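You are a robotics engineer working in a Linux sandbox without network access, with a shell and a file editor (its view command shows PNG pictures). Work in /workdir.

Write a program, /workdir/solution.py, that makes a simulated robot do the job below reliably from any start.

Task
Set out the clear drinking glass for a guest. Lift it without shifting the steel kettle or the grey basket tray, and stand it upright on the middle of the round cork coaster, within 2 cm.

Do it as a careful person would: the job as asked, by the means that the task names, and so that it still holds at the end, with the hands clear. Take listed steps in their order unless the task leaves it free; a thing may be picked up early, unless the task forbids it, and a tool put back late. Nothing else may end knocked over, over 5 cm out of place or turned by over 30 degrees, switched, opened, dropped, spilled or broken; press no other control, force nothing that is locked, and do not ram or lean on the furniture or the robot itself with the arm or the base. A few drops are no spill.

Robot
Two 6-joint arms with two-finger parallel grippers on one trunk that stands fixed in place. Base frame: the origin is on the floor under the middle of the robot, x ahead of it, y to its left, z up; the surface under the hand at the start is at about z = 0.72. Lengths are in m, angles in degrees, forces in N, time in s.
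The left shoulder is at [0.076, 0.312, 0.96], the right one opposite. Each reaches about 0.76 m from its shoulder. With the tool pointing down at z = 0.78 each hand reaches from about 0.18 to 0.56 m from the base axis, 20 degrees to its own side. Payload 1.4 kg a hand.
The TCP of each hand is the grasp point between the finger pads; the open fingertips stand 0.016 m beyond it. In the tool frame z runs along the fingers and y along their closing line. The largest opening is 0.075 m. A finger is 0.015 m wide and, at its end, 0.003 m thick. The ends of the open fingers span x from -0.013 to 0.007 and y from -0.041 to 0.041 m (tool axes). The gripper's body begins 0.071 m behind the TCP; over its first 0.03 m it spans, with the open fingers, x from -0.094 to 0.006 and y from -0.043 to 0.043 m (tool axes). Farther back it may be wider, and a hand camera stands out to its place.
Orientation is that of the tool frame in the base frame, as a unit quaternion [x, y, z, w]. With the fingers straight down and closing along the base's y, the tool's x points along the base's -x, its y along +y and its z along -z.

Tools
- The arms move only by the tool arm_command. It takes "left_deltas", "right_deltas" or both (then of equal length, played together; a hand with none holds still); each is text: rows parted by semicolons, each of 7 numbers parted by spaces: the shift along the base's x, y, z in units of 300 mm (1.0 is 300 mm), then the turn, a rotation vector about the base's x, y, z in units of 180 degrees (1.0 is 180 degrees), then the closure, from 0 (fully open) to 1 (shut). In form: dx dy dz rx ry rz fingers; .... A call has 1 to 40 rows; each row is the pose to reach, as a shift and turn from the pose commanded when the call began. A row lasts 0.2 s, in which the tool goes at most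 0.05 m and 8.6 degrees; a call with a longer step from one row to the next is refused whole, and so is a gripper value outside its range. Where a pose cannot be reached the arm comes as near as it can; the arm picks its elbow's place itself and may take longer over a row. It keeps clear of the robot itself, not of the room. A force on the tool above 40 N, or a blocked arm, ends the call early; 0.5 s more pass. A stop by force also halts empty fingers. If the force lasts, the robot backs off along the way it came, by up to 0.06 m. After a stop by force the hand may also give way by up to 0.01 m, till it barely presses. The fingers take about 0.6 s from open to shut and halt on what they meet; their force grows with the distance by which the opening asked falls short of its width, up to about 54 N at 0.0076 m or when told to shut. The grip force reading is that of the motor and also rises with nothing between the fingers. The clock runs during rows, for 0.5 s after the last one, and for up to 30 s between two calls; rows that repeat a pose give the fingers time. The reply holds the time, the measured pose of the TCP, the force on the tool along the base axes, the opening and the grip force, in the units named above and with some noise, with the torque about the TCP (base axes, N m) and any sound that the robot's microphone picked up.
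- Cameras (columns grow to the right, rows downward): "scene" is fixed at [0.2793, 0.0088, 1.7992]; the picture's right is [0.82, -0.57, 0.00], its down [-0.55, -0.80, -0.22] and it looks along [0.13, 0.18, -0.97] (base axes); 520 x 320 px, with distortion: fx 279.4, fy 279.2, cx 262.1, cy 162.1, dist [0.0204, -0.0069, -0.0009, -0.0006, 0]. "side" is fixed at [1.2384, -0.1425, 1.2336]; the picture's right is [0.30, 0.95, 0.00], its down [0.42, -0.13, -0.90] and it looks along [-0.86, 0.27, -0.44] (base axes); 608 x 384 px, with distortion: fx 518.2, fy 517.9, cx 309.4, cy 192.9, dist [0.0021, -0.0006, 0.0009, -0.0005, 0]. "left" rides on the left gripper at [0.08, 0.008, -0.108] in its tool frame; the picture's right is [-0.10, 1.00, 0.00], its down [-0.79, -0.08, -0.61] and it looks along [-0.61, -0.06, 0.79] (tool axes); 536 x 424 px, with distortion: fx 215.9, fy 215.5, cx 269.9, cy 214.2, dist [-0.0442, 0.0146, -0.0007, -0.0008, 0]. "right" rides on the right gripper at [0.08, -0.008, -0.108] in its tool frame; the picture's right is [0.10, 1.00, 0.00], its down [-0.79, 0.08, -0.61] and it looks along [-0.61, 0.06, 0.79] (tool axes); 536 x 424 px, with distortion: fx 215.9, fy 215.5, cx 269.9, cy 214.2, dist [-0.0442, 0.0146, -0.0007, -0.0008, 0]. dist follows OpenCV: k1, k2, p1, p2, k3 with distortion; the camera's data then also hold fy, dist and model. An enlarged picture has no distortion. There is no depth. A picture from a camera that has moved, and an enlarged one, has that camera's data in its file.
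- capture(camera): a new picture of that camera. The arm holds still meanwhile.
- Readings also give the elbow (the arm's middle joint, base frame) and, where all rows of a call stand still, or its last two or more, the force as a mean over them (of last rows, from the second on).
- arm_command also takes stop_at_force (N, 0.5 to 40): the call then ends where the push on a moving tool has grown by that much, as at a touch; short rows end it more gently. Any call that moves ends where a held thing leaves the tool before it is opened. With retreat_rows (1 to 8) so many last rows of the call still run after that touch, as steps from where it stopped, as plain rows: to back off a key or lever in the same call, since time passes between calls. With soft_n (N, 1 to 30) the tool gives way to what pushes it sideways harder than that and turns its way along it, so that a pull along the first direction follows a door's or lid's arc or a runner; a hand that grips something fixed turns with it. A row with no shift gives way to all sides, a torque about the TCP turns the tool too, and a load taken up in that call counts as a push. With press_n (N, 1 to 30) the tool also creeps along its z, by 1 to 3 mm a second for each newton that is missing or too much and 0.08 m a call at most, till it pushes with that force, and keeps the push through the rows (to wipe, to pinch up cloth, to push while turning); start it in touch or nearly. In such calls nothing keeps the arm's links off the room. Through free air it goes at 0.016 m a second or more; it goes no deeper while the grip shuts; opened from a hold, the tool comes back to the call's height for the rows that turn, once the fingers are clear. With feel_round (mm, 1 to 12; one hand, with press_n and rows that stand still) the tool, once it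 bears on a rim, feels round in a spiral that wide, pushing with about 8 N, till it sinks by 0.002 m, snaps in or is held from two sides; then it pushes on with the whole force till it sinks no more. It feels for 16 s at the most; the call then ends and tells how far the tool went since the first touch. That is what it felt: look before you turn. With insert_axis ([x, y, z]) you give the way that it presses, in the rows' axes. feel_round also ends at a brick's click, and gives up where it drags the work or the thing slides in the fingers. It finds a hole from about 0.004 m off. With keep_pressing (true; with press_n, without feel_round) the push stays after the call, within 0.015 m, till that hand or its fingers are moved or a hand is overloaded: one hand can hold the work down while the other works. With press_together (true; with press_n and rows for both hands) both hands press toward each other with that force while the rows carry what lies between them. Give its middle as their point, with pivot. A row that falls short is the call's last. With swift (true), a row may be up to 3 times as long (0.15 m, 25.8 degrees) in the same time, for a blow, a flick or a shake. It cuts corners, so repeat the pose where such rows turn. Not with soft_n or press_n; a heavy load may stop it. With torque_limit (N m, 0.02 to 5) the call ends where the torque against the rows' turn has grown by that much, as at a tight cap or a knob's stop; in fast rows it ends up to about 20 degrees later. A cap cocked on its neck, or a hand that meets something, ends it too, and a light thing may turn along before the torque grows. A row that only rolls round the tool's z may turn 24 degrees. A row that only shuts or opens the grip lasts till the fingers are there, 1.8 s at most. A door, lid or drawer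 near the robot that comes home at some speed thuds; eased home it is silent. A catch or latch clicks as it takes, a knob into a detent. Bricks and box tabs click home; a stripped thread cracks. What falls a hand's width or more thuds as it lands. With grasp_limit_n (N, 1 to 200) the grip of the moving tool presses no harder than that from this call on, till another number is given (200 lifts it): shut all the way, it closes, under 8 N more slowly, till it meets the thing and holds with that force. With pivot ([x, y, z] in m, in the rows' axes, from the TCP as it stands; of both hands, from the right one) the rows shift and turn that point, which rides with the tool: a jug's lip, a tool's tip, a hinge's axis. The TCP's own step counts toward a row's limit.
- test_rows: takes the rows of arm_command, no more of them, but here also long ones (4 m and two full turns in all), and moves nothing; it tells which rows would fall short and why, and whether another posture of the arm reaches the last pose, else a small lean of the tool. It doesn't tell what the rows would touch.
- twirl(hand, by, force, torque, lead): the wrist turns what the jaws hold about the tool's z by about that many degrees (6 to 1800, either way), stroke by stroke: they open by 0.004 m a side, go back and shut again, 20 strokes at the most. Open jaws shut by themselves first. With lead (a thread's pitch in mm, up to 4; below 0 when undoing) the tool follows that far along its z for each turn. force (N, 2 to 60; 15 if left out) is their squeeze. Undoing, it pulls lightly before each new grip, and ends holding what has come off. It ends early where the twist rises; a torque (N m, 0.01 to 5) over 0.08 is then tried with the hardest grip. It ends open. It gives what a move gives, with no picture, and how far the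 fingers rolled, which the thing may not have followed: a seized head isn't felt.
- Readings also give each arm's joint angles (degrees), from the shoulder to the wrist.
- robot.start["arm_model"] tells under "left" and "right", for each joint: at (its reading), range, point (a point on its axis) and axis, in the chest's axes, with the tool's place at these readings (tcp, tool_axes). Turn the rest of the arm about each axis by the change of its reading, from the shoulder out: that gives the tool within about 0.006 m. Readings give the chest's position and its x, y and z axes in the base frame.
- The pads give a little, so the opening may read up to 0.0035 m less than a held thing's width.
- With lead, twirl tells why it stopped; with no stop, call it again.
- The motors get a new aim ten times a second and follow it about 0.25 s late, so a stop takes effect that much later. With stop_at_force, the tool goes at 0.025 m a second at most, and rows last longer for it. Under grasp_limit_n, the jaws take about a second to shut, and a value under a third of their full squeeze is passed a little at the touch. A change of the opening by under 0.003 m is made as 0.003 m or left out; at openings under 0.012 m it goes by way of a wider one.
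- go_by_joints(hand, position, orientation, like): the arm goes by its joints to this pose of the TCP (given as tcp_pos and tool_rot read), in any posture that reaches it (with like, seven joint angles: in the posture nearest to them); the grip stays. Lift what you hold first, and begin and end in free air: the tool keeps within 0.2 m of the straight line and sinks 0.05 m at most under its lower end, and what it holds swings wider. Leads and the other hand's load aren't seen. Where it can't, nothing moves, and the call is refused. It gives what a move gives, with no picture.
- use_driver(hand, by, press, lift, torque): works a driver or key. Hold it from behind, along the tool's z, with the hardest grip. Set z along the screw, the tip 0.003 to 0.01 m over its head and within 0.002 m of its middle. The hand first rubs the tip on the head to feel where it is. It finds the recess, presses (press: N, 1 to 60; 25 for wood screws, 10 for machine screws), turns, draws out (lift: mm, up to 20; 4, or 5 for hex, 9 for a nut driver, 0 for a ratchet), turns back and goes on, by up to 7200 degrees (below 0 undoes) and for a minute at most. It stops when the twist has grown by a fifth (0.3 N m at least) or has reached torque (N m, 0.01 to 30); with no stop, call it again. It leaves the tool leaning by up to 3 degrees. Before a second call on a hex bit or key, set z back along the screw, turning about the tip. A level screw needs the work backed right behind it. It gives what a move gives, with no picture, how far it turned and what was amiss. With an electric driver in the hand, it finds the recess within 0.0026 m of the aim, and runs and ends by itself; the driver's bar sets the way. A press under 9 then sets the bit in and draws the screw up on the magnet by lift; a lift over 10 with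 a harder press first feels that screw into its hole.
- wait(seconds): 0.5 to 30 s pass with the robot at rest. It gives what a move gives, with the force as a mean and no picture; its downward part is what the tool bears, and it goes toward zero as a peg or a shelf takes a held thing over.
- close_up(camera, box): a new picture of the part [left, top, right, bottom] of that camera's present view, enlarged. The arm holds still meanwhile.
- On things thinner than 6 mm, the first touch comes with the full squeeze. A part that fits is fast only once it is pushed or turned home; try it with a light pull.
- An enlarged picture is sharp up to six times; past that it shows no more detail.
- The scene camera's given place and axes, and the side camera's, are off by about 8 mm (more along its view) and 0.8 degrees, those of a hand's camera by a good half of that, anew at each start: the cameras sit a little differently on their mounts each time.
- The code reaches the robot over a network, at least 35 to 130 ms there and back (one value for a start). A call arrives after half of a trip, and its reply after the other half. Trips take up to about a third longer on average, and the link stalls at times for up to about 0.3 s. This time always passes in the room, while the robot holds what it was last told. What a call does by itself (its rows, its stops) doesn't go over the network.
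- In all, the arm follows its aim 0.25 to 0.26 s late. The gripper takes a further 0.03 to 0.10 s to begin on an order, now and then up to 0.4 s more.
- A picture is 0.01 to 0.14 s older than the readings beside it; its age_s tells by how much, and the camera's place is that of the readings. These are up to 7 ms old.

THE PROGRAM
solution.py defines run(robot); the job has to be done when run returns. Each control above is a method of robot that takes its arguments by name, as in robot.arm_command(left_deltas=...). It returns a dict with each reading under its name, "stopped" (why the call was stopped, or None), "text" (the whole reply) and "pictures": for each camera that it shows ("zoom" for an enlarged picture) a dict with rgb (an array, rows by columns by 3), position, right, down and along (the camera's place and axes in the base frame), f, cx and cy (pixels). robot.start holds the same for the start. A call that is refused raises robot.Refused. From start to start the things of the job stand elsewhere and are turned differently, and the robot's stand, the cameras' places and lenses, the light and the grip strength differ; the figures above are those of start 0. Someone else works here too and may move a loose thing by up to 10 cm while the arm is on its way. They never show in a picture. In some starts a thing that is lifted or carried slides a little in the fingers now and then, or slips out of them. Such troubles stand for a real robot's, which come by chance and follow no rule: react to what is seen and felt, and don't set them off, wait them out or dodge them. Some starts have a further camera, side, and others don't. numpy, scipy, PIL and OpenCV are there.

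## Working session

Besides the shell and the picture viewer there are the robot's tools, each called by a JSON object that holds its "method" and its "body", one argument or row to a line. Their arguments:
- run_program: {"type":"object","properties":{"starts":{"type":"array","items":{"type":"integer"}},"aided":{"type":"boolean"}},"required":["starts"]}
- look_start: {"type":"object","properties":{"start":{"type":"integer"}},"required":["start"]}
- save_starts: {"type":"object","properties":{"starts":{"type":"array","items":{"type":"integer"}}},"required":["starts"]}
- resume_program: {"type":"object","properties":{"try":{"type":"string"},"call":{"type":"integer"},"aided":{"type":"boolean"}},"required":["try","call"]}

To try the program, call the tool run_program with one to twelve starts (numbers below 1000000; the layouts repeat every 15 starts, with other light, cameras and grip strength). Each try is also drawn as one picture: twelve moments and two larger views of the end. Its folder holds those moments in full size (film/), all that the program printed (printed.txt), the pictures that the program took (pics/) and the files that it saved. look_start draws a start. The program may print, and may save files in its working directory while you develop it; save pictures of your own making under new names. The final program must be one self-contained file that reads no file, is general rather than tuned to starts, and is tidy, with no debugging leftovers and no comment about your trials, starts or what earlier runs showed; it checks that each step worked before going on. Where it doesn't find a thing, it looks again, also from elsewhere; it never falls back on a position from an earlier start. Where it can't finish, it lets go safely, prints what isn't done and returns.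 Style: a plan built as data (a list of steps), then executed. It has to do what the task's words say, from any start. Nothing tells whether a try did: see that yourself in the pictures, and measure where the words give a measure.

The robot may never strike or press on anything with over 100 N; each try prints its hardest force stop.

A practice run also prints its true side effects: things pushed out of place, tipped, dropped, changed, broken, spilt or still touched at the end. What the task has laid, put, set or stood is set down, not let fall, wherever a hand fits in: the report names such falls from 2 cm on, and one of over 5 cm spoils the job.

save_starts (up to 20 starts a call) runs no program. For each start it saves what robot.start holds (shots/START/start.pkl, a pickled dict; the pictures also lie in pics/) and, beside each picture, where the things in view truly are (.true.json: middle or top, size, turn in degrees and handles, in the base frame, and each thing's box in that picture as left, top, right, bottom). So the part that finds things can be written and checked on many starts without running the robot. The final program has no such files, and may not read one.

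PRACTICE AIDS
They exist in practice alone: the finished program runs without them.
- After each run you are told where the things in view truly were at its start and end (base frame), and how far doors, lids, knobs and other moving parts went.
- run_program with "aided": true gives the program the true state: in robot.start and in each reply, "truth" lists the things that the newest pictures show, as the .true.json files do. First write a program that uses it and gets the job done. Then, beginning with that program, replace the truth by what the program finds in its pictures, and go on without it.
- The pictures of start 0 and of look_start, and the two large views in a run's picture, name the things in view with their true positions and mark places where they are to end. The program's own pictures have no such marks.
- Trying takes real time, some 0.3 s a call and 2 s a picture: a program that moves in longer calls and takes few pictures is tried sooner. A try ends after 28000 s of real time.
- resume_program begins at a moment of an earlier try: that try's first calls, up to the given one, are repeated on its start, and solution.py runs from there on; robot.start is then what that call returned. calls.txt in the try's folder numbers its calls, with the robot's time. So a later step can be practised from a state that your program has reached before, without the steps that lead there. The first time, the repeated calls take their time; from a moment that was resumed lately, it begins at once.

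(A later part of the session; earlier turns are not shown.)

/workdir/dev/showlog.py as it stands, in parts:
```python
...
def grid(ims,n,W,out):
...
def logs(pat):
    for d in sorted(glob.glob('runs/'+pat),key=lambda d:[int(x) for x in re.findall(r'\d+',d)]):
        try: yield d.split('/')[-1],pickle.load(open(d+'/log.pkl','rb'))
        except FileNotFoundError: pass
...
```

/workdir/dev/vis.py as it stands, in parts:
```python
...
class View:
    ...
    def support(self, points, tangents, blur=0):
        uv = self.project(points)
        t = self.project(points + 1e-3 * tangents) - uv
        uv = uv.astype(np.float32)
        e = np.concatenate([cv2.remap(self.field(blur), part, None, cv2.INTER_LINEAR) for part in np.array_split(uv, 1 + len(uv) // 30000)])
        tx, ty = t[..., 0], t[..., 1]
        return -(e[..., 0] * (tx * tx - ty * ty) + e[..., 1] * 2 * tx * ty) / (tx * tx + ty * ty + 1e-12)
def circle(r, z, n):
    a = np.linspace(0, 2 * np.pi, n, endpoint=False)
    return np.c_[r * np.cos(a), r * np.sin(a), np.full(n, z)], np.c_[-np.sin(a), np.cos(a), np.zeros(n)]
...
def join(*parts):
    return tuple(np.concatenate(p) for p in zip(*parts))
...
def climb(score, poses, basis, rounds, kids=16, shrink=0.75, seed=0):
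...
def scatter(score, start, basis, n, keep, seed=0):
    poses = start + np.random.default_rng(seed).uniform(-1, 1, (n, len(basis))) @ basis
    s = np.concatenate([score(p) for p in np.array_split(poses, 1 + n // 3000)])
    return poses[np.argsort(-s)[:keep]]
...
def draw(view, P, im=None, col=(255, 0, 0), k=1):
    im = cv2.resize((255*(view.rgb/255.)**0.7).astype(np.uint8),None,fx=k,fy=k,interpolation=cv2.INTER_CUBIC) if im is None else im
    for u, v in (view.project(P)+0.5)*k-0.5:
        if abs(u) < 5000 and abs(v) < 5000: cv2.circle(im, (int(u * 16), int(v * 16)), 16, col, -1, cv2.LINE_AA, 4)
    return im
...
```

```bash
cd /workdir; ls; ls dev runs; cat dev/vis.py; cat dev/lib0.py
```

```text
dev
pics
runs
shots
solution.py
start0
view
dev:
e1.py
e2.py
fing.pkl
kin.py
lib0.py
mont.py
montage.py
showlog.py
t1.py
t2.py
t3.py
t4.py
t5.py
vis.py

runs:
002_start1
003_start1
005_start5
006_start0
006_start1
006_start10
006_start11
006_start2
006_start3
006_start4
006_start5
006_start6
006_start7
006_start8
006_start9
import numpy as np, cv2
from scipy.spatial.transform import Rotation
from scipy.optimize import minimize
class View:
    def __init__(self, pic, shift=0.0):
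        self.origin = np.array(pic["position"], float) + shift
        self.axes = np.array([pic["right"], pic["down"], pic["along"]], float)
        self.f = float(pic["f"]); self.centre = np.array([pic["cx"], pic["cy"]], float)
        rgb = np.ascontiguousarray(pic["rgb"])
        if "dist" in pic:
            k = np.array([[self.f, 0, pic["cx"]], [0, pic.get("fy", self.f), pic["cy"]], [0, 0, 1]])
            square = k.copy(); square[1, 1] = self.f
            rgb = cv2.undistort(rgb, k, np.array(pic["dist"], float), None, square)
        self.rgb = rgb
        self.size = np.array(rgb.shape[1::-1])
        self.tone = cv2.GaussianBlur(np.log(rgb.astype(np.float32).mean(2) + 15), (0, 0), 0.9)
        gx = cv2.Sobel(self.tone, cv2.CV_32F, 1, 0, scale=1 / 8)
        gy = cv2.Sobel(self.tone, cv2.CV_32F, 0, 1, scale=1 / 8)
        m = np.hypot(gx, gy) + 1e-6
        w = m / (m + 0.04)
        self._fields = {0: np.dstack([gx * gx - gy * gy, 2 * gx * gy]) * (w / m**2)[..., None]}
    def project(self, points):
        c = (np.asarray(points) - self.origin) @ self.axes.T
        return self.centre + self.f * c[..., :2] / np.maximum(c[..., 2:], 1e-3)
    def rays(self, uv):
        xy = (np.asarray(uv, float) - self.centre) / self.f
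        return np.concatenate([xy, np.ones_like(xy[..., :1])], -1) @ self.axes
    def on_plane(self, uv, z):
        r = self.rays(uv)
        return self.origin + r * ((z - self.origin[2]) / r[..., 2:])
    def field(self, blur):
        blur = round(blur, 1)
        if blur not in self._fields:
            self._fields[blur] = cv2.GaussianBlur(self._fields[0], (0, 0), blur)
        return self._fields[blur]
    def support(self, points, tangents, blur=0):
        uv = self.project(points)
        t = self.project(points + 1e-3 * tangents) - uv
        uv = uv.astype(np.float32)
        e = np.concatenate([cv2.remap(self.field(blur), part, None, cv2.INTER_LINEAR) for part in np.array_split(uv, 1 + len(uv) // 30000)])
        tx, ty = t[..., 0], t[..., 1]
        return -(e[..., 0] * (tx * tx - ty * ty) + e[..., 1] * 2 * tx * ty) / (tx * tx + ty * ty + 1e-12)
def circle(r, z, n):
    a = np.linspace(0, 2 * np.pi, n, endpoint=False)
    return np.c_[r * np.cos(a), r * np.sin(a), np.full(n, z)], np.c_[-np.sin(a), np.cos(a), np.zeros(n)]
def line(a, b, n):
    a, b = np.array(a, float), np.array(b, float)
    return a + np.outer((np.arange(n) + 0.5) / n, b - a), np.tile((b - a) / np.linalg.norm(b - a), (n, 1))
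def join(*parts):
    return tuple(np.concatenate(p) for p in zip(*parts))
R_RIM, R_LIP, BEVEL, R_FOOT, H = 0.036, 0.0345, 0.0008, 0.0265, 0.108
def glass_curves(view, poses, n=40, depth=0.06, clear=(0.0015, 0.003, 0.0045), wneg=0.5):
    """poses: M x 5 rim centre, tilt"""
    rot = Rotation.from_rotvec(np.c_[poses[:, 3:5], np.zeros(len(poses))]).as_matrix()
    eye = np.einsum("mji,mj->mi", rot, view.origin - poses[:, :3])
    slope = (R_RIM - R_FOOT) / H
    p, t = join(circle(R_RIM, -BEVEL, n), circle(R_LIP, 0, n))
    P = [np.broadcast_to(p, (len(poses),) + p.shape)]; T = [np.broadcast_to(t, P[0].shape)]; W=[np.ones(2*n)]
    half = np.arccos(np.clip((R_RIM + slope * eye[:, 2]) / np.hypot(eye[:, 0], eye[:, 1]), -1, 1))
    m = n // 2
    h = -BEVEL-depth * (np.arange(m) + 0.5) / m
    for s in (-1, 1):
        a = np.arctan2(eye[:, 1], eye[:, 0]) + s * half
        out = np.c_[np.cos(a), np.sin(a), np.zeros(len(a))][:, None]
        along = out * slope + [0, 0, 1]
        P.append(out * R_RIM + along * (h[:, None]+BEVEL)-[0,0,BEVEL]); T.append(np.broadcast_to(along, P[-1].shape)); W.append(np.ones(m))
        if clear:
            P.append(P[-1] + out * np.resize(clear, m)[:, None]); T.append(T[-1]); W.append(np.full(m, -wneg))
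    P = np.concatenate(P, 1); T = np.concatenate(T, 1)
    rt = rot.transpose(0, 2, 1)
    return P @ rt + poses[:, None, :3], T @ rt, np.concatenate(W)/(3*n)
def climb(score, poses, basis, rounds, kids=16, shrink=0.75, seed=0):
    rng = np.random.default_rng(seed)
    for k in range(rounds):
        steps = rng.normal(size=(len(poses), kids, len(basis))) * shrink**k
        steps *= rng.random(steps.shape) < 0.6
        steps[:, 0] = 0
        tries = poses[:, None] + steps @ basis
        s = score(tries.reshape(-1, poses.shape[1])).reshape(len(poses), kids)
        poses = tries[np.arange(len(poses)), s.argmax(1)]
    order = np.argsort(-s.max(1))
    return poses[order], s.max(1)[order]
def scatter(score, start, basis, n, keep, seed=0):
    poses = start + np.random.default_rng(seed).uniform(-1, 1, (n, len(basis))) @ basis
    s = np.concatenate([score(p) for p in np.array_split(poses, 1 + n // 3000)])
    return poses[np.argsort(-s)[:keep]]
def sight_basis(view, point, side, depth, tilt):
    w = point - view.origin; w /= np.linalg.norm(w)
    u = np.cross(w, [0, 0, 1]); u /= np.linalg.norm(u)
    b = np.zeros((5, 5))
    b[:3, :3] = u * side, np.cross(u, w) * side, w * depth
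    b[3:, 3:] = u[:2] * tilt, np.array([-u[1], u[0]]) * tilt
    return b
def fit_glass(v, guess, reach, wneg=0.5):
    px=v.f/np.linalg.norm(guess[:3]-v.origin)/1000
    def sc(b,n,clear):
        def f(p):
            P,T,W=glass_curves(v,p,n,wneg=wneg) if clear else glass_curves(v,p,n,clear=())
            return v.support(P,T,b*px)@W-0.01*((p[:,3:]/0.1)**2).sum(1)
        return f
    B=lambda p,*a: sight_basis(v,p[:3],*a)
    p=scatter(sc(3,24,0),guess,B(guess,reach,0.035,0.08),8000,40)
    p,s=climb(sc(1.3,32,0),p,B(guess,.003,.008,.03),8)
    p=scatter(sc(0.5,48,1),p[0],B(p[0],.003,.02,.04),4000,40)
    p,s=climb(sc(0.4,48,1),p,B(p[0],.0006,.003,.012),8,shrink=0.85)
    p,s=climb(sc(0.2,96,1),p[:6],B(p[0],.0003,.0012,.005),12,kids=24,shrink=0.85)
    return p[0],s[0]
def draw(view, P, im=None, col=(255, 0, 0), k=1):
    im = cv2.resize((255*(view.rgb/255.)**0.7).astype(np.uint8),None,fx=k,fy=k,interpolation=cv2.INTER_CUBIC) if im is None else im
    for u, v in (view.project(P)+0.5)*k-0.5:
        if abs(u) < 5000 and abs(v) < 5000: cv2.circle(im, (int(u * 16), int(v * 16)), 16, col, -1, cv2.LINE_AA, 4)
    return im
TABLE=0.72
def rounded_box(half_x, half_y, r, n):
    parts=[]
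    for s in (-1,1):
        parts += [line([s*half_x, r-half_y,0],[s*half_x,half_y-r,0],n), line([r-half_x,s*half_y,0],[half_x-r,s*half_y,0],n)]
    p,t=circle(r,0,2*n+2)
    p=Rotation.from_euler('z',np.pi/(2*n+2)).apply(p); t=Rotation.from_euler('z',np.pi/(2*n+2)).apply(t)
    return join(*parts,(p+np.sign(p)*[half_x-r,half_y-r,0],t))
def placed(model, poses):
    rot=Rotation.from_euler('z',poses[:,3]).as_matrix().transpose(0,2,1)
    return model[0]@rot+poses[:,None,:3], model[1]@rot
def find_tray(v,r=0.04):
    coarse,fine=rounded_box(.1355,.176,r,7),rounded_box(.1355,.176,r,21)
    p=scatter(lambda p:v.support(*placed(coarse,p),3).mean(1),np.array([.55,0,TABLE+.066,0]),np.diag([.4,.7,0,np.pi/2]),150000,60)
    p,s=climb(lambda p:v.support(*placed(fine,p),1.5).mean(1),p,np.diag([.008,.008,.008,.05]),10,shrink=.85)
    p,s=climb(lambda p:v.support(*placed(fine,p),.6).mean(1),p,np.diag([.002,.002,.004,.01]),10,shrink=.85)
    far=np.linalg.norm(p[:,:2]-p[0,:2],axis=1)>.05
    return p[0],s[0],(s[far].max() if far.any() else 0)
def cork(v):
    rgb=cv2.GaussianBlur(v.rgb.astype(np.float32),(0,0),1.2)
    r,g,b=rgb.transpose(2,0,1)
    return (r-b)/(r+b+20)
import numpy as np, cv2, pickle
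from scipy.spatial.transform import Rotation as Rot
BASE={'left':np.array([0.06,0.3]),'right':np.array([0.06,-0.3])}
def proj(p,P):
    d=np.asarray(P)-p['position']
    z=d@p['along']
    return np.array([p['cx']+p['f']*(d@p['right'])/z,p['cy']+p['f']*(d@p['down'])/z]),z
def toolR(yaw,pitch):
    return Rot.from_euler('z',yaw,degrees=True)*Rot.from_euler('y',180-pitch,degrees=True)
class Bot:
    def __init__(s,robot):
        s.r=robot; s.s=dict(robot.start); s.pics=dict(robot.start['pictures']); s.grip={'left':0,'right':0}; s.log=[]
        s.T={}
        s.upd(robot.start)
    def upd(s,o):
        s.s.update({k:v for k,v in o.items() if k!='pictures'})
        for t in o.get('truth',[]):
            if 'centre' in t: s.T[t['name']]=t
        return o
    def pose(s,h): return np.array(s.s[h+'_tcp_pos']),Rot.from_quat(s.s[h+'_tool_rot'])
    def rel(s,h,dp,dr=np.zeros(3),grip=None,step=0.04,hold=0,**kw):
        if grip is not None: s.grip[h]=grip
        n=int(max(1,np.ceil(np.linalg.norm(dp)/step),np.ceil(np.degrees(np.linalg.norm(dr))/7)))
        fr=list(np.arange(1,n+1)/n)+[1]*hold
        rows=';'.join(' '.join('%.5f'%x for x in [*(np.array(dp)*f/0.3),*(np.array(dr)*f/np.pi),s.grip[h]]) for f in fr)
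        o=s.upd(s.r.arm_command(**{h+'_deltas':rows},**kw))
        if o['stopped']: print('STOP',o['stopped'])
        return o
    def go(s,h,p,R,**kw):
        p0,R0=s.pose(h)
        o=s.rel(h,p-p0,(R*R0.inv()).as_rotvec(),**kw)
        p1,R1=s.pose(h)
        print('go',h,np.round(p,3),'err mm',np.round((p1-p)*1000,1),'deg',np.round(np.degrees((R1*R.inv()).as_rotvec()),1),'F',s.s[h+'_force'],'q',s.s[h+'_joint angles'])
        return o
    def rec(s,tag,p):
        s.log.append(dict(tag=tag,pic=p,state={k:v for k,v in s.s.items() if k not in('text','truth','pictures')},T=dict(s.T)))
    def cap(s,cam,tag=''):
        o=s.upd(s.r.capture(camera=cam)); s.pics[cam]=o['pictures'][cam]; s.rec(tag+':'+cam,s.pics[cam]); return s.pics[cam]
    def zoombox(s,cam,box,tag=''):
        H,W=s.pics[cam]['rgb'].shape[:2]
        box=[int(np.clip(v,0,m)) for v,m in zip(box,(W,H,W,H))]
        o=s.upd(s.r.close_up(camera=cam,box=box)); s.rec(tag+':zoom_'+cam,o['pictures']['zoom']); return o['pictures']['zoom']
    def zoom(s,cam,P,r,tag=''):
        p=s.pics[cam]; uv,z=proj(p,P); h=r*p['f']/z
        return s.zoombox(cam,[uv[0]-h,uv[1]-h,uv[0]+h,uv[1]+h],tag)
    def save(s): pickle.dump(s.log,open('log.pkl','wb'))
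```

```bash
cd /workdir; cat dev/kin.py; cat dev/e2.py; cat dev/t4.py; cat dev/showlog.py
```

```text
import numpy as np, pickle
from scipy.spatial.transform import Rotation as Rot
from scipy.optimize import least_squares
def fk(m,q,chest=np.array([0,0,0.96])):
    p=np.array(m['tcp']); R=np.array(m['tool_axes']).T
    for i in range(6,-1,-1):
        a=np.array(m['axis'][i])
        if not a.any(): continue
        r=Rot.from_rotvec(a/np.linalg.norm(a)*np.radians(q[i]-m['at'][i])).as_matrix()
        c=np.array(m['point'][i]); p=c+r@(p-c); R=r@R
    return p+chest,R
def toolR(yaw,pitch):
    return (Rot.from_euler('z',yaw,degrees=True)*Rot.from_euler('y',180-pitch,degrees=True)).as_matrix()
def ik(m,p,R,q0=None):
    idx=[0,1,3,4,5,6]
    rg=np.array(m['range'])[idx]
    q0=np.array(m['at'] if q0 is None else q0)
    def f(x):
        q=q0.copy(); q[idx]=x
        pp,RR=fk(m,q)
        return np.r_[(pp-p)*1000,Rot.from_matrix(RR@R.T).as_rotvec()*200]
    s=least_squares(f,np.clip(q0[idx],rg[:,0]+.1,rg[:,1]-.1),bounds=(rg[:,0],rg[:,1]),max_nfev=60)
    q=q0.copy(); q[idx]=s.x
    return q,np.linalg.norm(s.fun)
if __name__=='__main__':
    d=pickle.load(open('shots/0/start.pkl','rb'))
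    for hand,base in (('right',(0.06,-0.3)),('left',(0.06,0.3))):
        m=d['arm_model'][hand]
        print(hand, np.round(toolR(0,0),2).tolist())
        for z in (0.81,0.90):
          for pitch in (0,15,25,35,40,45,50,55,60):
            ok=[]
            q=None
            for r in np.arange(0.14,0.78,0.01):
                q,e=ik(m,np.array([base[0]+r,base[1],z]),toolR(0,pitch),q)
                if e<1: ok.append((round(r,2),np.round(q).tolist()))
            print(z,pitch,ok[0],ok[-1])
        break
def polar(h,yaw,r,z): return np.r_[BASE[h]+r*np.array([np.cos(np.radians(yaw)),np.sin(np.radians(yaw))]),z]
def run(robot):
    b=Bot(robot)
    g=np.array(b.T['drinking glass']['centre']); c=np.array(b.T['coaster']['centre'])
    for h,sg in (('left',1),('right',-1)):
        b.go(h,polar(h,sg*45,0.25,1.02),toolR(sg*45,20))
    b.cap('scene','park')
    g=np.array(b.T['drinking glass']['centre'])
    b.zoom('scene',g,0.22,'park'); b.zoom('scene',g,0.09,'park'); b.zoom('scene',c,0.09,'coaster')
    h=min(BASE,key=lambda h:np.linalg.norm(g[:2]-BASE[h]))
    d=g[:2]-BASE[h]; yaw=np.degrees(np.arctan2(d[1],d[0])); u=np.r_[d/np.linalg.norm(d),0]
    rng=np.random.default_rng(int(abs(b.pics['scene']['position'][0])*1e4))
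    pitch=rng.uniform(28,45); print('pitch',pitch)
    R=toolR(yaw,pitch)
    for i,(back,up) in enumerate([(0.12,0.12),(0.06,0.07),(0.03,0.045)]):
        g=np.array(b.T['drinking glass']['centre']);G=np.r_[g[:2],0.831]
        b.go(h,G-u*back+[0,0,up],R); b.go(h,G-u*back+[0,0,up],R)
        b.cap(h,str(i)); b.zoom(h,g+[0,0,0.04],0.075,str(i))
        if i==0:
            b.zoombox(h,[150,140,390,330],'fopen')
            b.rel(h,np.zeros(3),grip=1,hold=3); b.zoombox(h,[150,140,390,330],'fshut')
            b.rel(h,np.zeros(3),grip=0,hold=3)
    b.save()
import sys,time; sys.path.insert(0,'dev')
from vis import *; from showlog import *
from scipy.optimize import least_squares
def toolview(e,h):
    v=View(e['pic']); d0=pickle.load(open('shots/%s/start.pkl'%d.split('start')[1],'rb')); R=Rotation.from_quat(d0[h+'_tool_rot']).as_matrix(); p=np.array(d0[h+'_tcp_pos'])
    v0=View(d0['pictures'][h])
    v.origin=R.T@(v0.origin-p); v.axes=v0.axes@R; v.w=e['state'][h+'_width']; return v
D={}
for d,L in logs('006_*'):
    h='right' if d.endswith('t6') else 'left'
    D[d]=[toolview(e,h) for e in L if re.match(r'f|[12]:zoom',e['tag'])]
    #print(d,[(np.round(v.origin,4).tolist(),np.round(v.axes[2],3).tolist()) for v in D[d][:1]])
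vo,vs=D['006_start1'][:2]
pk=lambda x,y:np.array([(x-1)/3,(y-1)/3+60])
obs={'A':[(-1,.0375,pk(417,700)),(1,.0375,pk(1160,640))],'B':[(-1,.0375,pk(419,245)),(1,.0375,pk(1094,190))],'C':[(-1,.0375,pk(390,157)),(1,.0375,pk(1098,94))],
'D':[(-1,.0375,pk(366,158)),(1,.0375,pk(1120,88)),(-1,0,pk(725,125)),(1,0,pk(750,123))],'E':[(-1,.0375,pk(252,312)),(1,.0375,pk(1232,235)),(-1,0,pk(660,285)),(1,0,pk(800,270))],
'F':[(1,.0375,pk(1608,535)),(1,0,pk(1020,565))]}
def res(x):
    r=[]; V=x[3:].reshape(-1,3)
    for P,(k,os) in zip(V,obs.items()):
        for s,w,uv in os: r+=list(vo.project(np.array([P[0],s*(P[1]+w),P[2]])-x[:3])-uv)
    return np.r_[r,x[0]*1000,x[2]*1000,V[1:3,1]*5000,(V[0,1]-.001)*5000]
s=least_squares(res,np.zeros(21)); print(np.round(s.x.reshape(-1,3)*1000,1),np.round(s.fun,1))
V=pickle.load(open('dev/fing.pkl','rb'))[0]
def outline(V,w,shut=False):
    parts=[]
    for s in (-1,1):
        Q=(V+[0,w/2,0])*[1,s,1]
        for i,n in enumerate((20,8,2,14,16)):
            if shut and i<2: continue
            parts.append(line(Q[i],Q[i+1],n))
    return join(*parts)
def sc(vs,V,poses,b):
    t=0
    rot=Rotation.from_rotvec(poses[:,3:]).as_matrix()
    for v in vs:
        P,T=outline(V,v.w,v.w<0.01)
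        t=t+v.support((P-v.origin-poses[:,None,:3])@rot+v.origin,T@rot,b).mean(1)
    return t/len(vs)-0.002*((poses[:,3:]/0.007)**2).sum(1)-0.001*((poses[:,:3]/0.008)**2).sum(1)
C={}
for d,vs in D.items():
    p=scatter(lambda p:sc(vs,V,p,3),np.zeros(6),np.c_[np.diag([.012,.012,.022])@vs[0].axes,np.zeros((3,3))],8000,30)
    p,s=climb(lambda p:sc(vs,V,p,2),p,np.diag([.001]*3+[.002]*3),12,shrink=.85)
    C[d]=p[0]
for it in range(7):
    b=[2,1.5,1,1,.6,.6,.6][it]
    for d,vs in D.items():
        p,s=climb(lambda p:sc(vs,V,p,b),C[d][None],np.diag([.0005]*3+[.002]*3),20,kids=40,shrink=.87); C[d]=p[0]
    m=np.mean([c[:3] for c in C.values()],0)*[1,0,1]
    for d in C: C[d][:3]-=m
    V=V-m
    def f(x):
        W=x.reshape(-1,3)/1000
        return -np.mean([sc(vs,W,C[d][None],b)[0] for d,vs in D.items()])+0.001*np.sum((x-V.ravel()*1000)**2)*.1
    r=minimize(f,V.ravel()*1000,method='BFGS',options=dict(eps=0.05,maxiter=10)); V=r.x.reshape(-1,3)/1000
    print(it,r.fun)
print(np.round(V,4).tolist())
for d in C: print(d,np.round(D[d][0].axes@C[d][:3]*1000,1),np.round(sc(D[d],V,C[d][None],.6),3),np.round(np.degrees(C[d][3:]),2))
pickle.dump((V,C),open('dev/fing.pkl','wb'))
ims=[]
for d,vs in list(D.items())[3:9]:
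    v=vs[0];P,T=outline(V,v.w); rot=Rotation.from_rotvec(C[d][3:]).as_matrix()
    ims.append((d,draw(v,(P-v.origin-C[d][:3])@rot+v.origin)))
grid(ims,3,600,'view/m.png')
import sys,cv2,numpy as np,pickle,glob,re
def grid(ims,n,W,out):
    o=[]
    for lab,im in ims:
        s=W/im.shape[1]
        im=cv2.resize(np.ascontiguousarray(im[:,:,::-1]),(W,int(im.shape[0]*s)),interpolation=cv2.INTER_AREA if s<1 else cv2.INTER_CUBIC)
        cv2.putText(im,lab,(3,14),0,0.45,(0,255,255),1); o.append(im)
    H=max(i.shape[0] for i in o)
    o=[np.pad(i,((0,H-i.shape[0]),(0,0),(0,0))) for i in o]
    while len(o)%n: o.append(o[0]*0)
    cv2.imwrite(out,np.vstack([np.hstack(o[i:i+n]) for i in range(0,len(o),n)]))
def logs(pat):
    for d in sorted(glob.glob('runs/'+pat),key=lambda d:[int(x) for x in re.findall(r'\d+',d)]):
        try: yield d.split('/')[-1],pickle.load(open(d+'/log.pkl','rb'))
        except FileNotFoundError: pass
def gam(im,g=0.7): return (255*(im/255.)**g).astype(np.uint8)
if __name__=='__main__':
    ims=[(d+' '+e['tag'],gam(e['pic']['rgb'])) for d,L in logs(sys.argv[1]) for e in L if re.search(sys.argv[2],e['tag'])]
    grid(ims,int(sys.argv[3]),int(sys.argv[4]),'view/m.png')
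```

View /workdir/start0/pics/000_side.png

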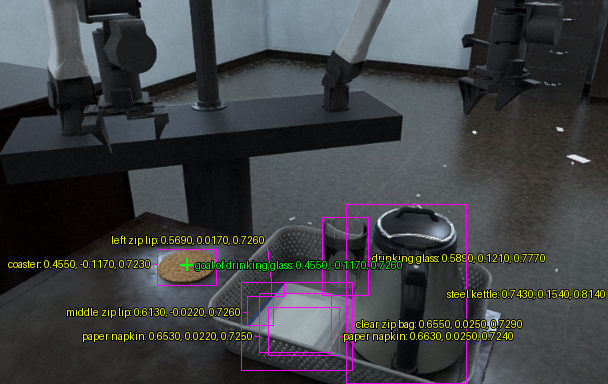

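```bash
cd /workdir; python3 dev/showlog.py '006_*' 'park:scene' 3 520; cat shots/0/pics/000_scene.true.json | head -80; ls shots/0/pics
```

```text
{"time_s": 0.0, "things": [{"name": "drinking glass", "centre": [0.589, 0.121, 0.777], "size": [0.072, 0.07, 0.108], "yaw": -35.0, "tilt": 0, "foot_top_z": [0.723, 0.831], "box": [304, 140, 326, 164]}, {"name": "coaster", "top": [0.455, -0.117, 0.726], "size": [0.08, 0.08], "yaw": -77.0}, {"name": "steel kettle", "centre": [0.743, 0.154, 0.814], "size": [0.215, 0.165, 0.182], "yaw": -28.0, "tilt": 0, "foot_top_z": [0.723, 0.905], "handles": [[0.827, 0.109, 0.821]], "box": [312, 98, 377, 149]}, {"name": "coaster", "centre": [0.455, -0.117, 0.723], "size": [0.1, 0.1, 0.006], "yaw": -77.0, "tilt": 0, "foot_top_z": [0.72, 0.726], "box": [307, 214, 335, 242]}, {"name": "left zip lip", "centre": [0.569, 0.017, 0.726], "size": [0.038, 0.005, 0.002], "yaw": -41.0, "tilt": 0, "foot_top_z": [0.725, 0.727]}, {"name": "middle zip lip", "centre": [0.613, -0.022, 0.726], "size": [0.074, 0.005, 0.002], "yaw": -41.0, "tilt": 0, "foot_top_z": [0.725, 0.727], "box": [329, 181, 348, 185]}, {"name": "right zip lip", "centre": [0.658, -0.061, 0.726], "size": [0.038, 0.005, 0.002], "yaw": -41.0, "tilt": 0, "foot_top_z": [0.725, 0.727]}, {"name": "clear zip bag", "centre": [0.655, 0.025, 0.729], "corners": [[0.759, 0.02, 0.723], [0.635, 0.128, 0.723], [0.553, 0.034, 0.725], [0.678, -0.074, 0.725]], "top_z": 0.741, "box": [318, 150, 361, 185]}, {"name": "paper napkin", "centre": [0.653, 0.022, 0.725], "corners": [[0.722, 0.016, 0.725], [0.628, 0.087, 0.725], [0.584, 0.028, 0.724], [0.678, -0.043, 0.725]], "top_z": 0.725, "own_corners": [[0.584, 0.028, 0.724], [0.678, -0.043, 0.725], [0.722, 0.016, 0.725], [0.628, 0.087, 0.725]], "lies_open": 1.0,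 "box": [325, 158, 355, 178]}, {"name": "paper napkin", "centre": [0.663, 0.025, 0.724], "corners": [[0.731, 0.01, 0.724], [0.647, 0.093, 0.724], [0.595, 0.041, 0.724], [0.678, -0.043, 0.724]], "top_z": 0.724, "own_corners": [[0.595, 0.041, 0.724], [0.678, -0.043, 0.724], [0.731, 0.01, 0.724], [0.647, 0.093, 0.724]], "lies_open": 1.0, "box": [327, 155, 357, 173]}]}000_left.json
000_left.png
000_left.true.json
000_right.json
000_right.png
000_right.true.json
000_scene.json
000_scene.png
000_scene.true.json
000_side.json
000_side.png
000_side.true.json
```

View /workdir/view/m.png

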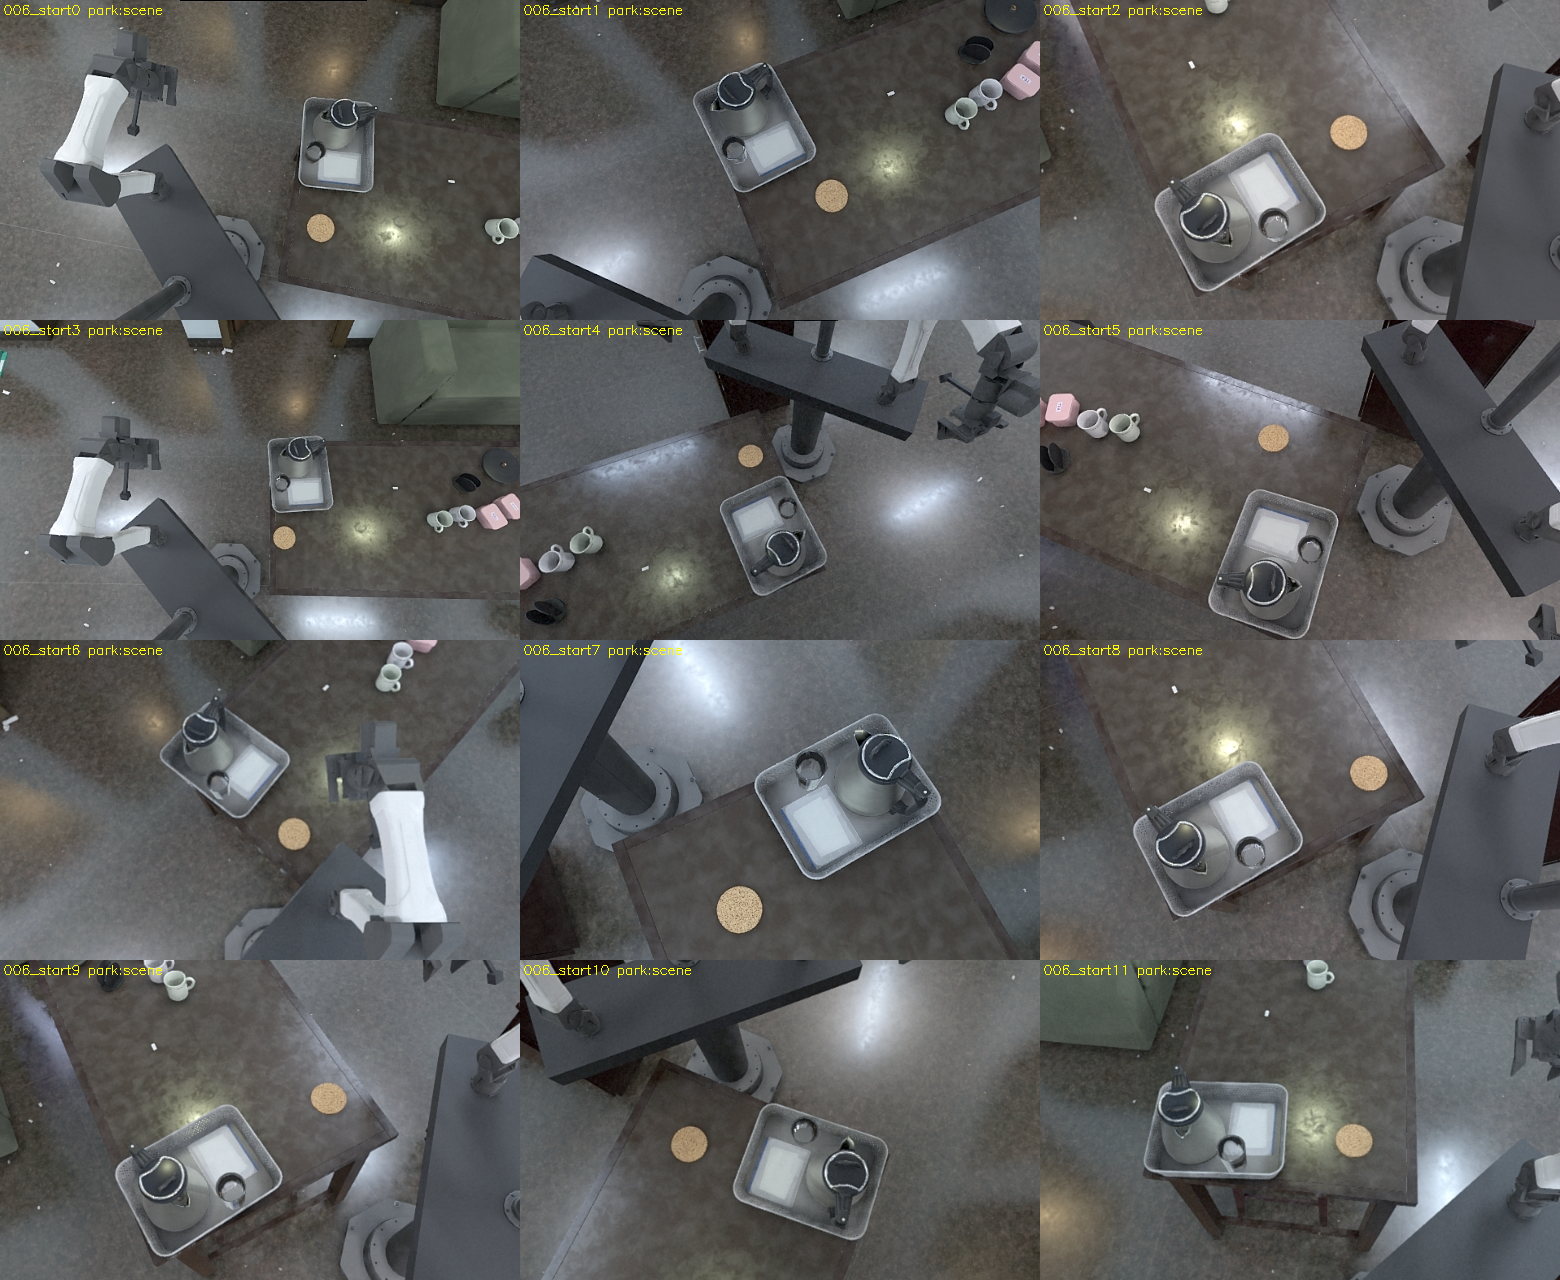

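```bash
cd /workdir; cat > dev/t6.py <<'E'
import sys,time; sys.path.insert(0,'dev')
from vis import *; from showlog import *
import json
d=pickle.load(open('shots/0/start.pkl','rb'))
print({k:np.round(v,4).tolist() for k,v in d['arm_model']['left'].items()})
zs=set()
for i in range(40):
    d=pickle.load(open(f'shots/{i}/start.pkl','rb')); T=json.load(open(f'shots/{i}/pics/000_scene.true.json'))['things']
    zs.add((tuple(t['foot_top_z'][0] for t in T if t['name']=='coaster' and 'foot_top_z' in t),round(d['chest position'][2],2)))
print(zs)
def find_rim(v,c,reach):
    px=v.f/np.linalg.norm(c[:3]-v.origin)/1000
    def sc(b,n):
        m=join(circle(.036,0,n),circle(.0335,0,n))
        return lambda p:v.support(m[0]+p[:,None],np.broadcast_to(m[1],(len(p),)+m[1].shape),b*px).mean(1)
    p=scatter(sc(2,16),c,np.diag([reach,reach,0]),40000,60)
    p,s=climb(sc(.7,40),p,np.diag([.002,.002,.006]),8)
    far=np.linalg.norm(p[:,:2]-p[0,:2],axis=1)>.02
    return p[0],s[0],p[far][0] if far.any() else p[0],(s[far].max() if far.any() else 0)
ims=[]
for d,L in logs('006_*'):
    e=[e for e in L if e['tag']=='park:zoom_scene'][0]; v=View(e['pic']); g=np.array(e['T']['drinking glass']['centre'])
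    t=time.time(); p,s,p2,s2=find_rim(v,np.r_[g[:2]+.02,.831],.22)
    print(d,np.round((p-np.r_[g[:2],.831])*1000),round(s,2),round(s2,2),round(time.time()-t,2),round(v.f))
    ims.append((d,draw(v,circle(.04,0,12)[0]+p2,draw(v,circle(.04,0,12)[0]+p),(0,255,0))))
grid(ims,3,520,'view/m.png')
E
python3 dev/t6.py
```

```text
Traceback (most recent call last):
  File "/workdir/dev/t6.py", line 5, in <module>
    print({k:np.round(v,4).tolist() for k,v in d['arm_model']['left'].items()})
             ~~~~~~~~^^^^^
numpy._core._exceptions._UFuncOutputCastingError: Cannot cast ufunc 'multiply' output from dtype('float64') to dtype('bool') with casting rule 'same_kind'
```

View /workdir/view/m.png

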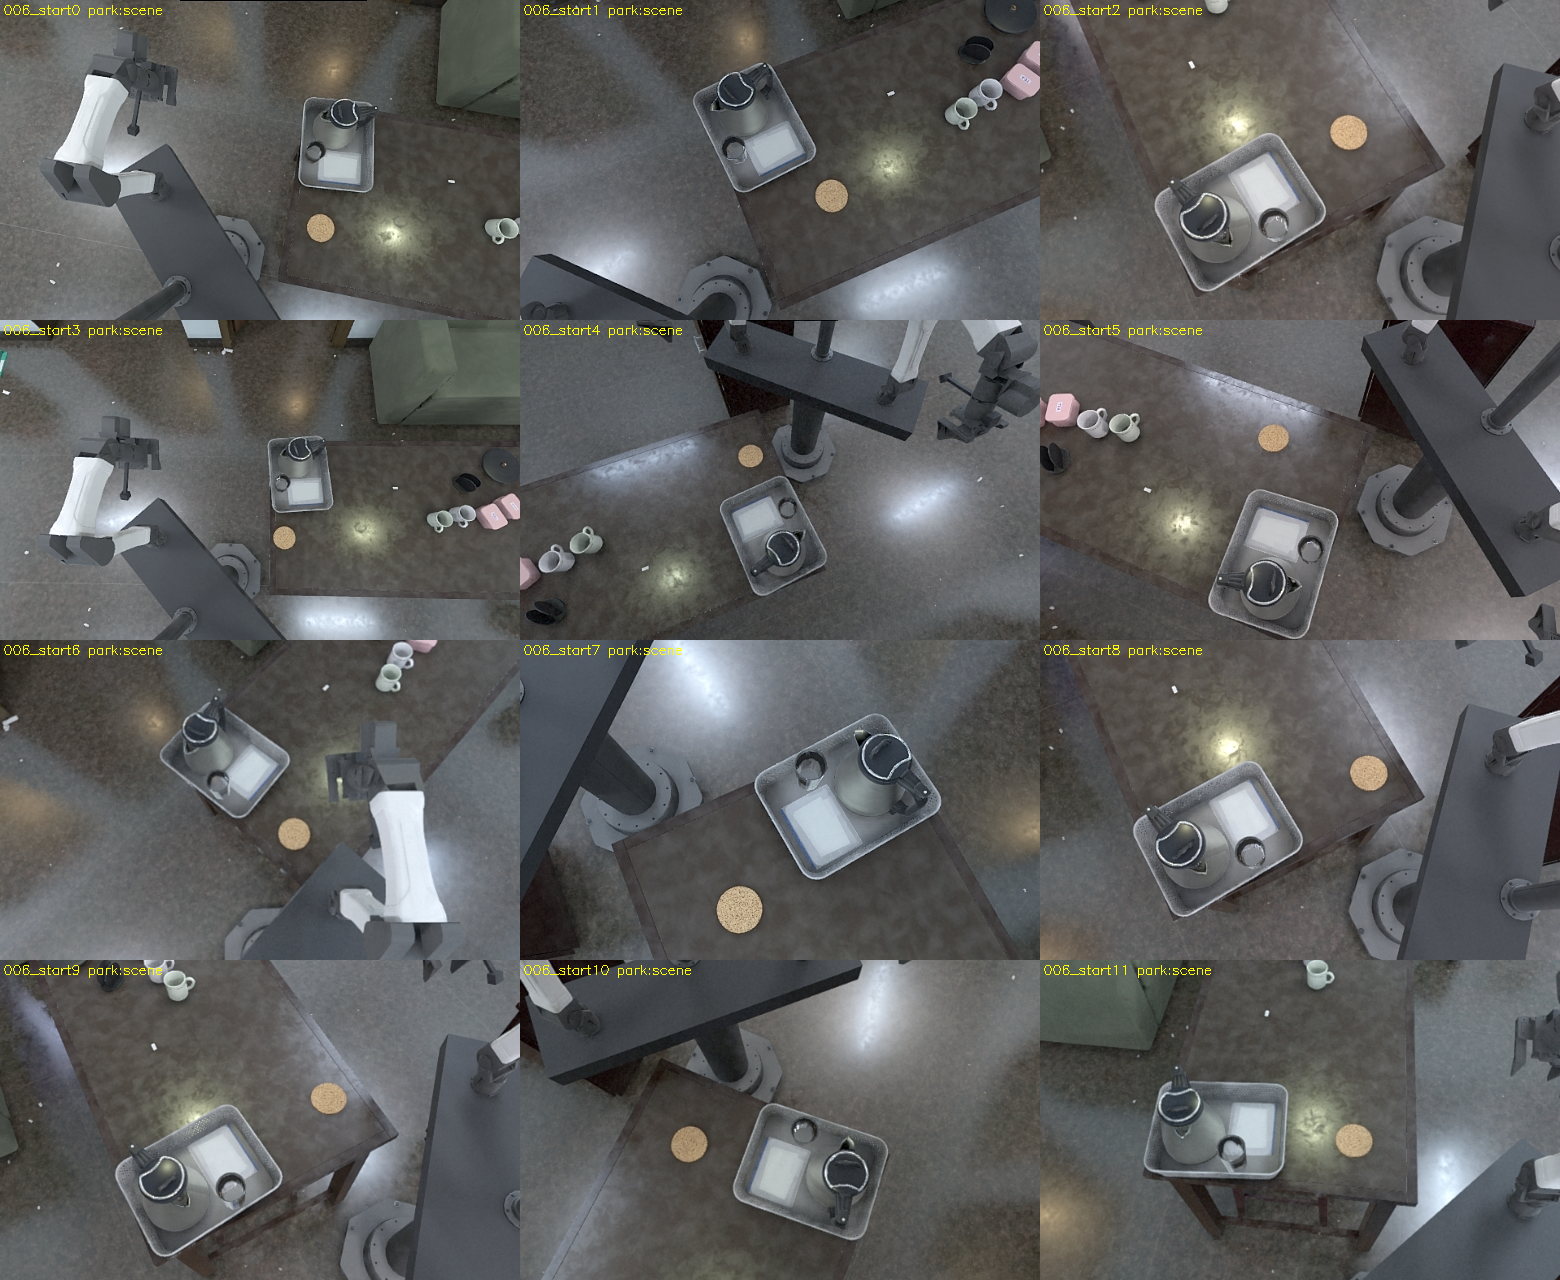

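```bash
cd /workdir; sed -i "s/print({k:np.round(v,4).tolist() for k,v in d\['arm_model'\]\['left'\].items()})/print(d['arm_model']['left'])/" dev/t6.py; sed -i "s/grid(ims,3,520/grid(ims,4,380/" dev/t6.py; python3 dev/t6.py
```

```text
{'at': [-35.9, 25.87, 0.0, 85.92, 67.38, 90.55, -35.74], 'range': [[-148.0, 173.0], [-88.0, 118.0], [0.0, 0.0], [2.0, 175.0], [-88.0, 88.0], [2.0, 178.0], [-118.0, 118.0]], 'point': [[0.06, 0.3, -0.0409], [0.0762, 0.3117, 0.0], [0.0762, 0.3117, 0.0], [0.1695, 0.3792, 0.2375], [0.3719, 0.5257, 0.2023], [0.4047, 0.5495, 0.1289], [0.3729, 0.5269, 0.093]], 'axis': [[0.0, 0.0, -1.0], [-0.5863, 0.8101, 0.0], [0.0, 0.0, 0.0], [-0.5863, 0.8101, 0.0], [-0.5863, 0.8101, 0.0], [0.81, 0.5863, 0.0145], [-0.0061, -0.0162, 0.9999]], 'slides': [False, False, False, False, False, False, False], 'tcp': [0.3297, 0.5289, -0.0382], 'tool_axes': [[-1.0, -0.0028, -0.0062], [-0.0029, 0.9999, 0.0162], [0.0061, 0.0162, -0.9999]]}
{((0.72,), 0.96)}
006_start0 [  4.  -1. -21.] 0.63 0.41 0.22 774
006_start1 [  4.   0. -25.] 0.6 0.4 0.16 692
006_start2 [  0. -15.   2.] 0.69 0.42 0.17 770
006_start3 [ 34.   6. -11.] 0.6 0.39 0.17 769
006_start4 [ -1. -10. -14.] 0.63 0.41 0.15 672
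006_start5 [  0.  -3. -15.] 0.7 0.42 0.15 700
006_start6 [ 12.  -8. -20.] 0.55 0.43 0.16 740
006_start7 [-5. -1. -9.] 0.58 0.4 0.19 699
006_start8 [-8. 10. -8.] 0.68 0.42 0.16 765
006_start9 [-18. -21.  11.] 0.68 0.42 0.18 810
006_start10 [ 17.  -0. -17.] 0.65 0.42 0.16 716
006_start11 [-4.  1. -8.] 0.65 0.42 0.16 796
```

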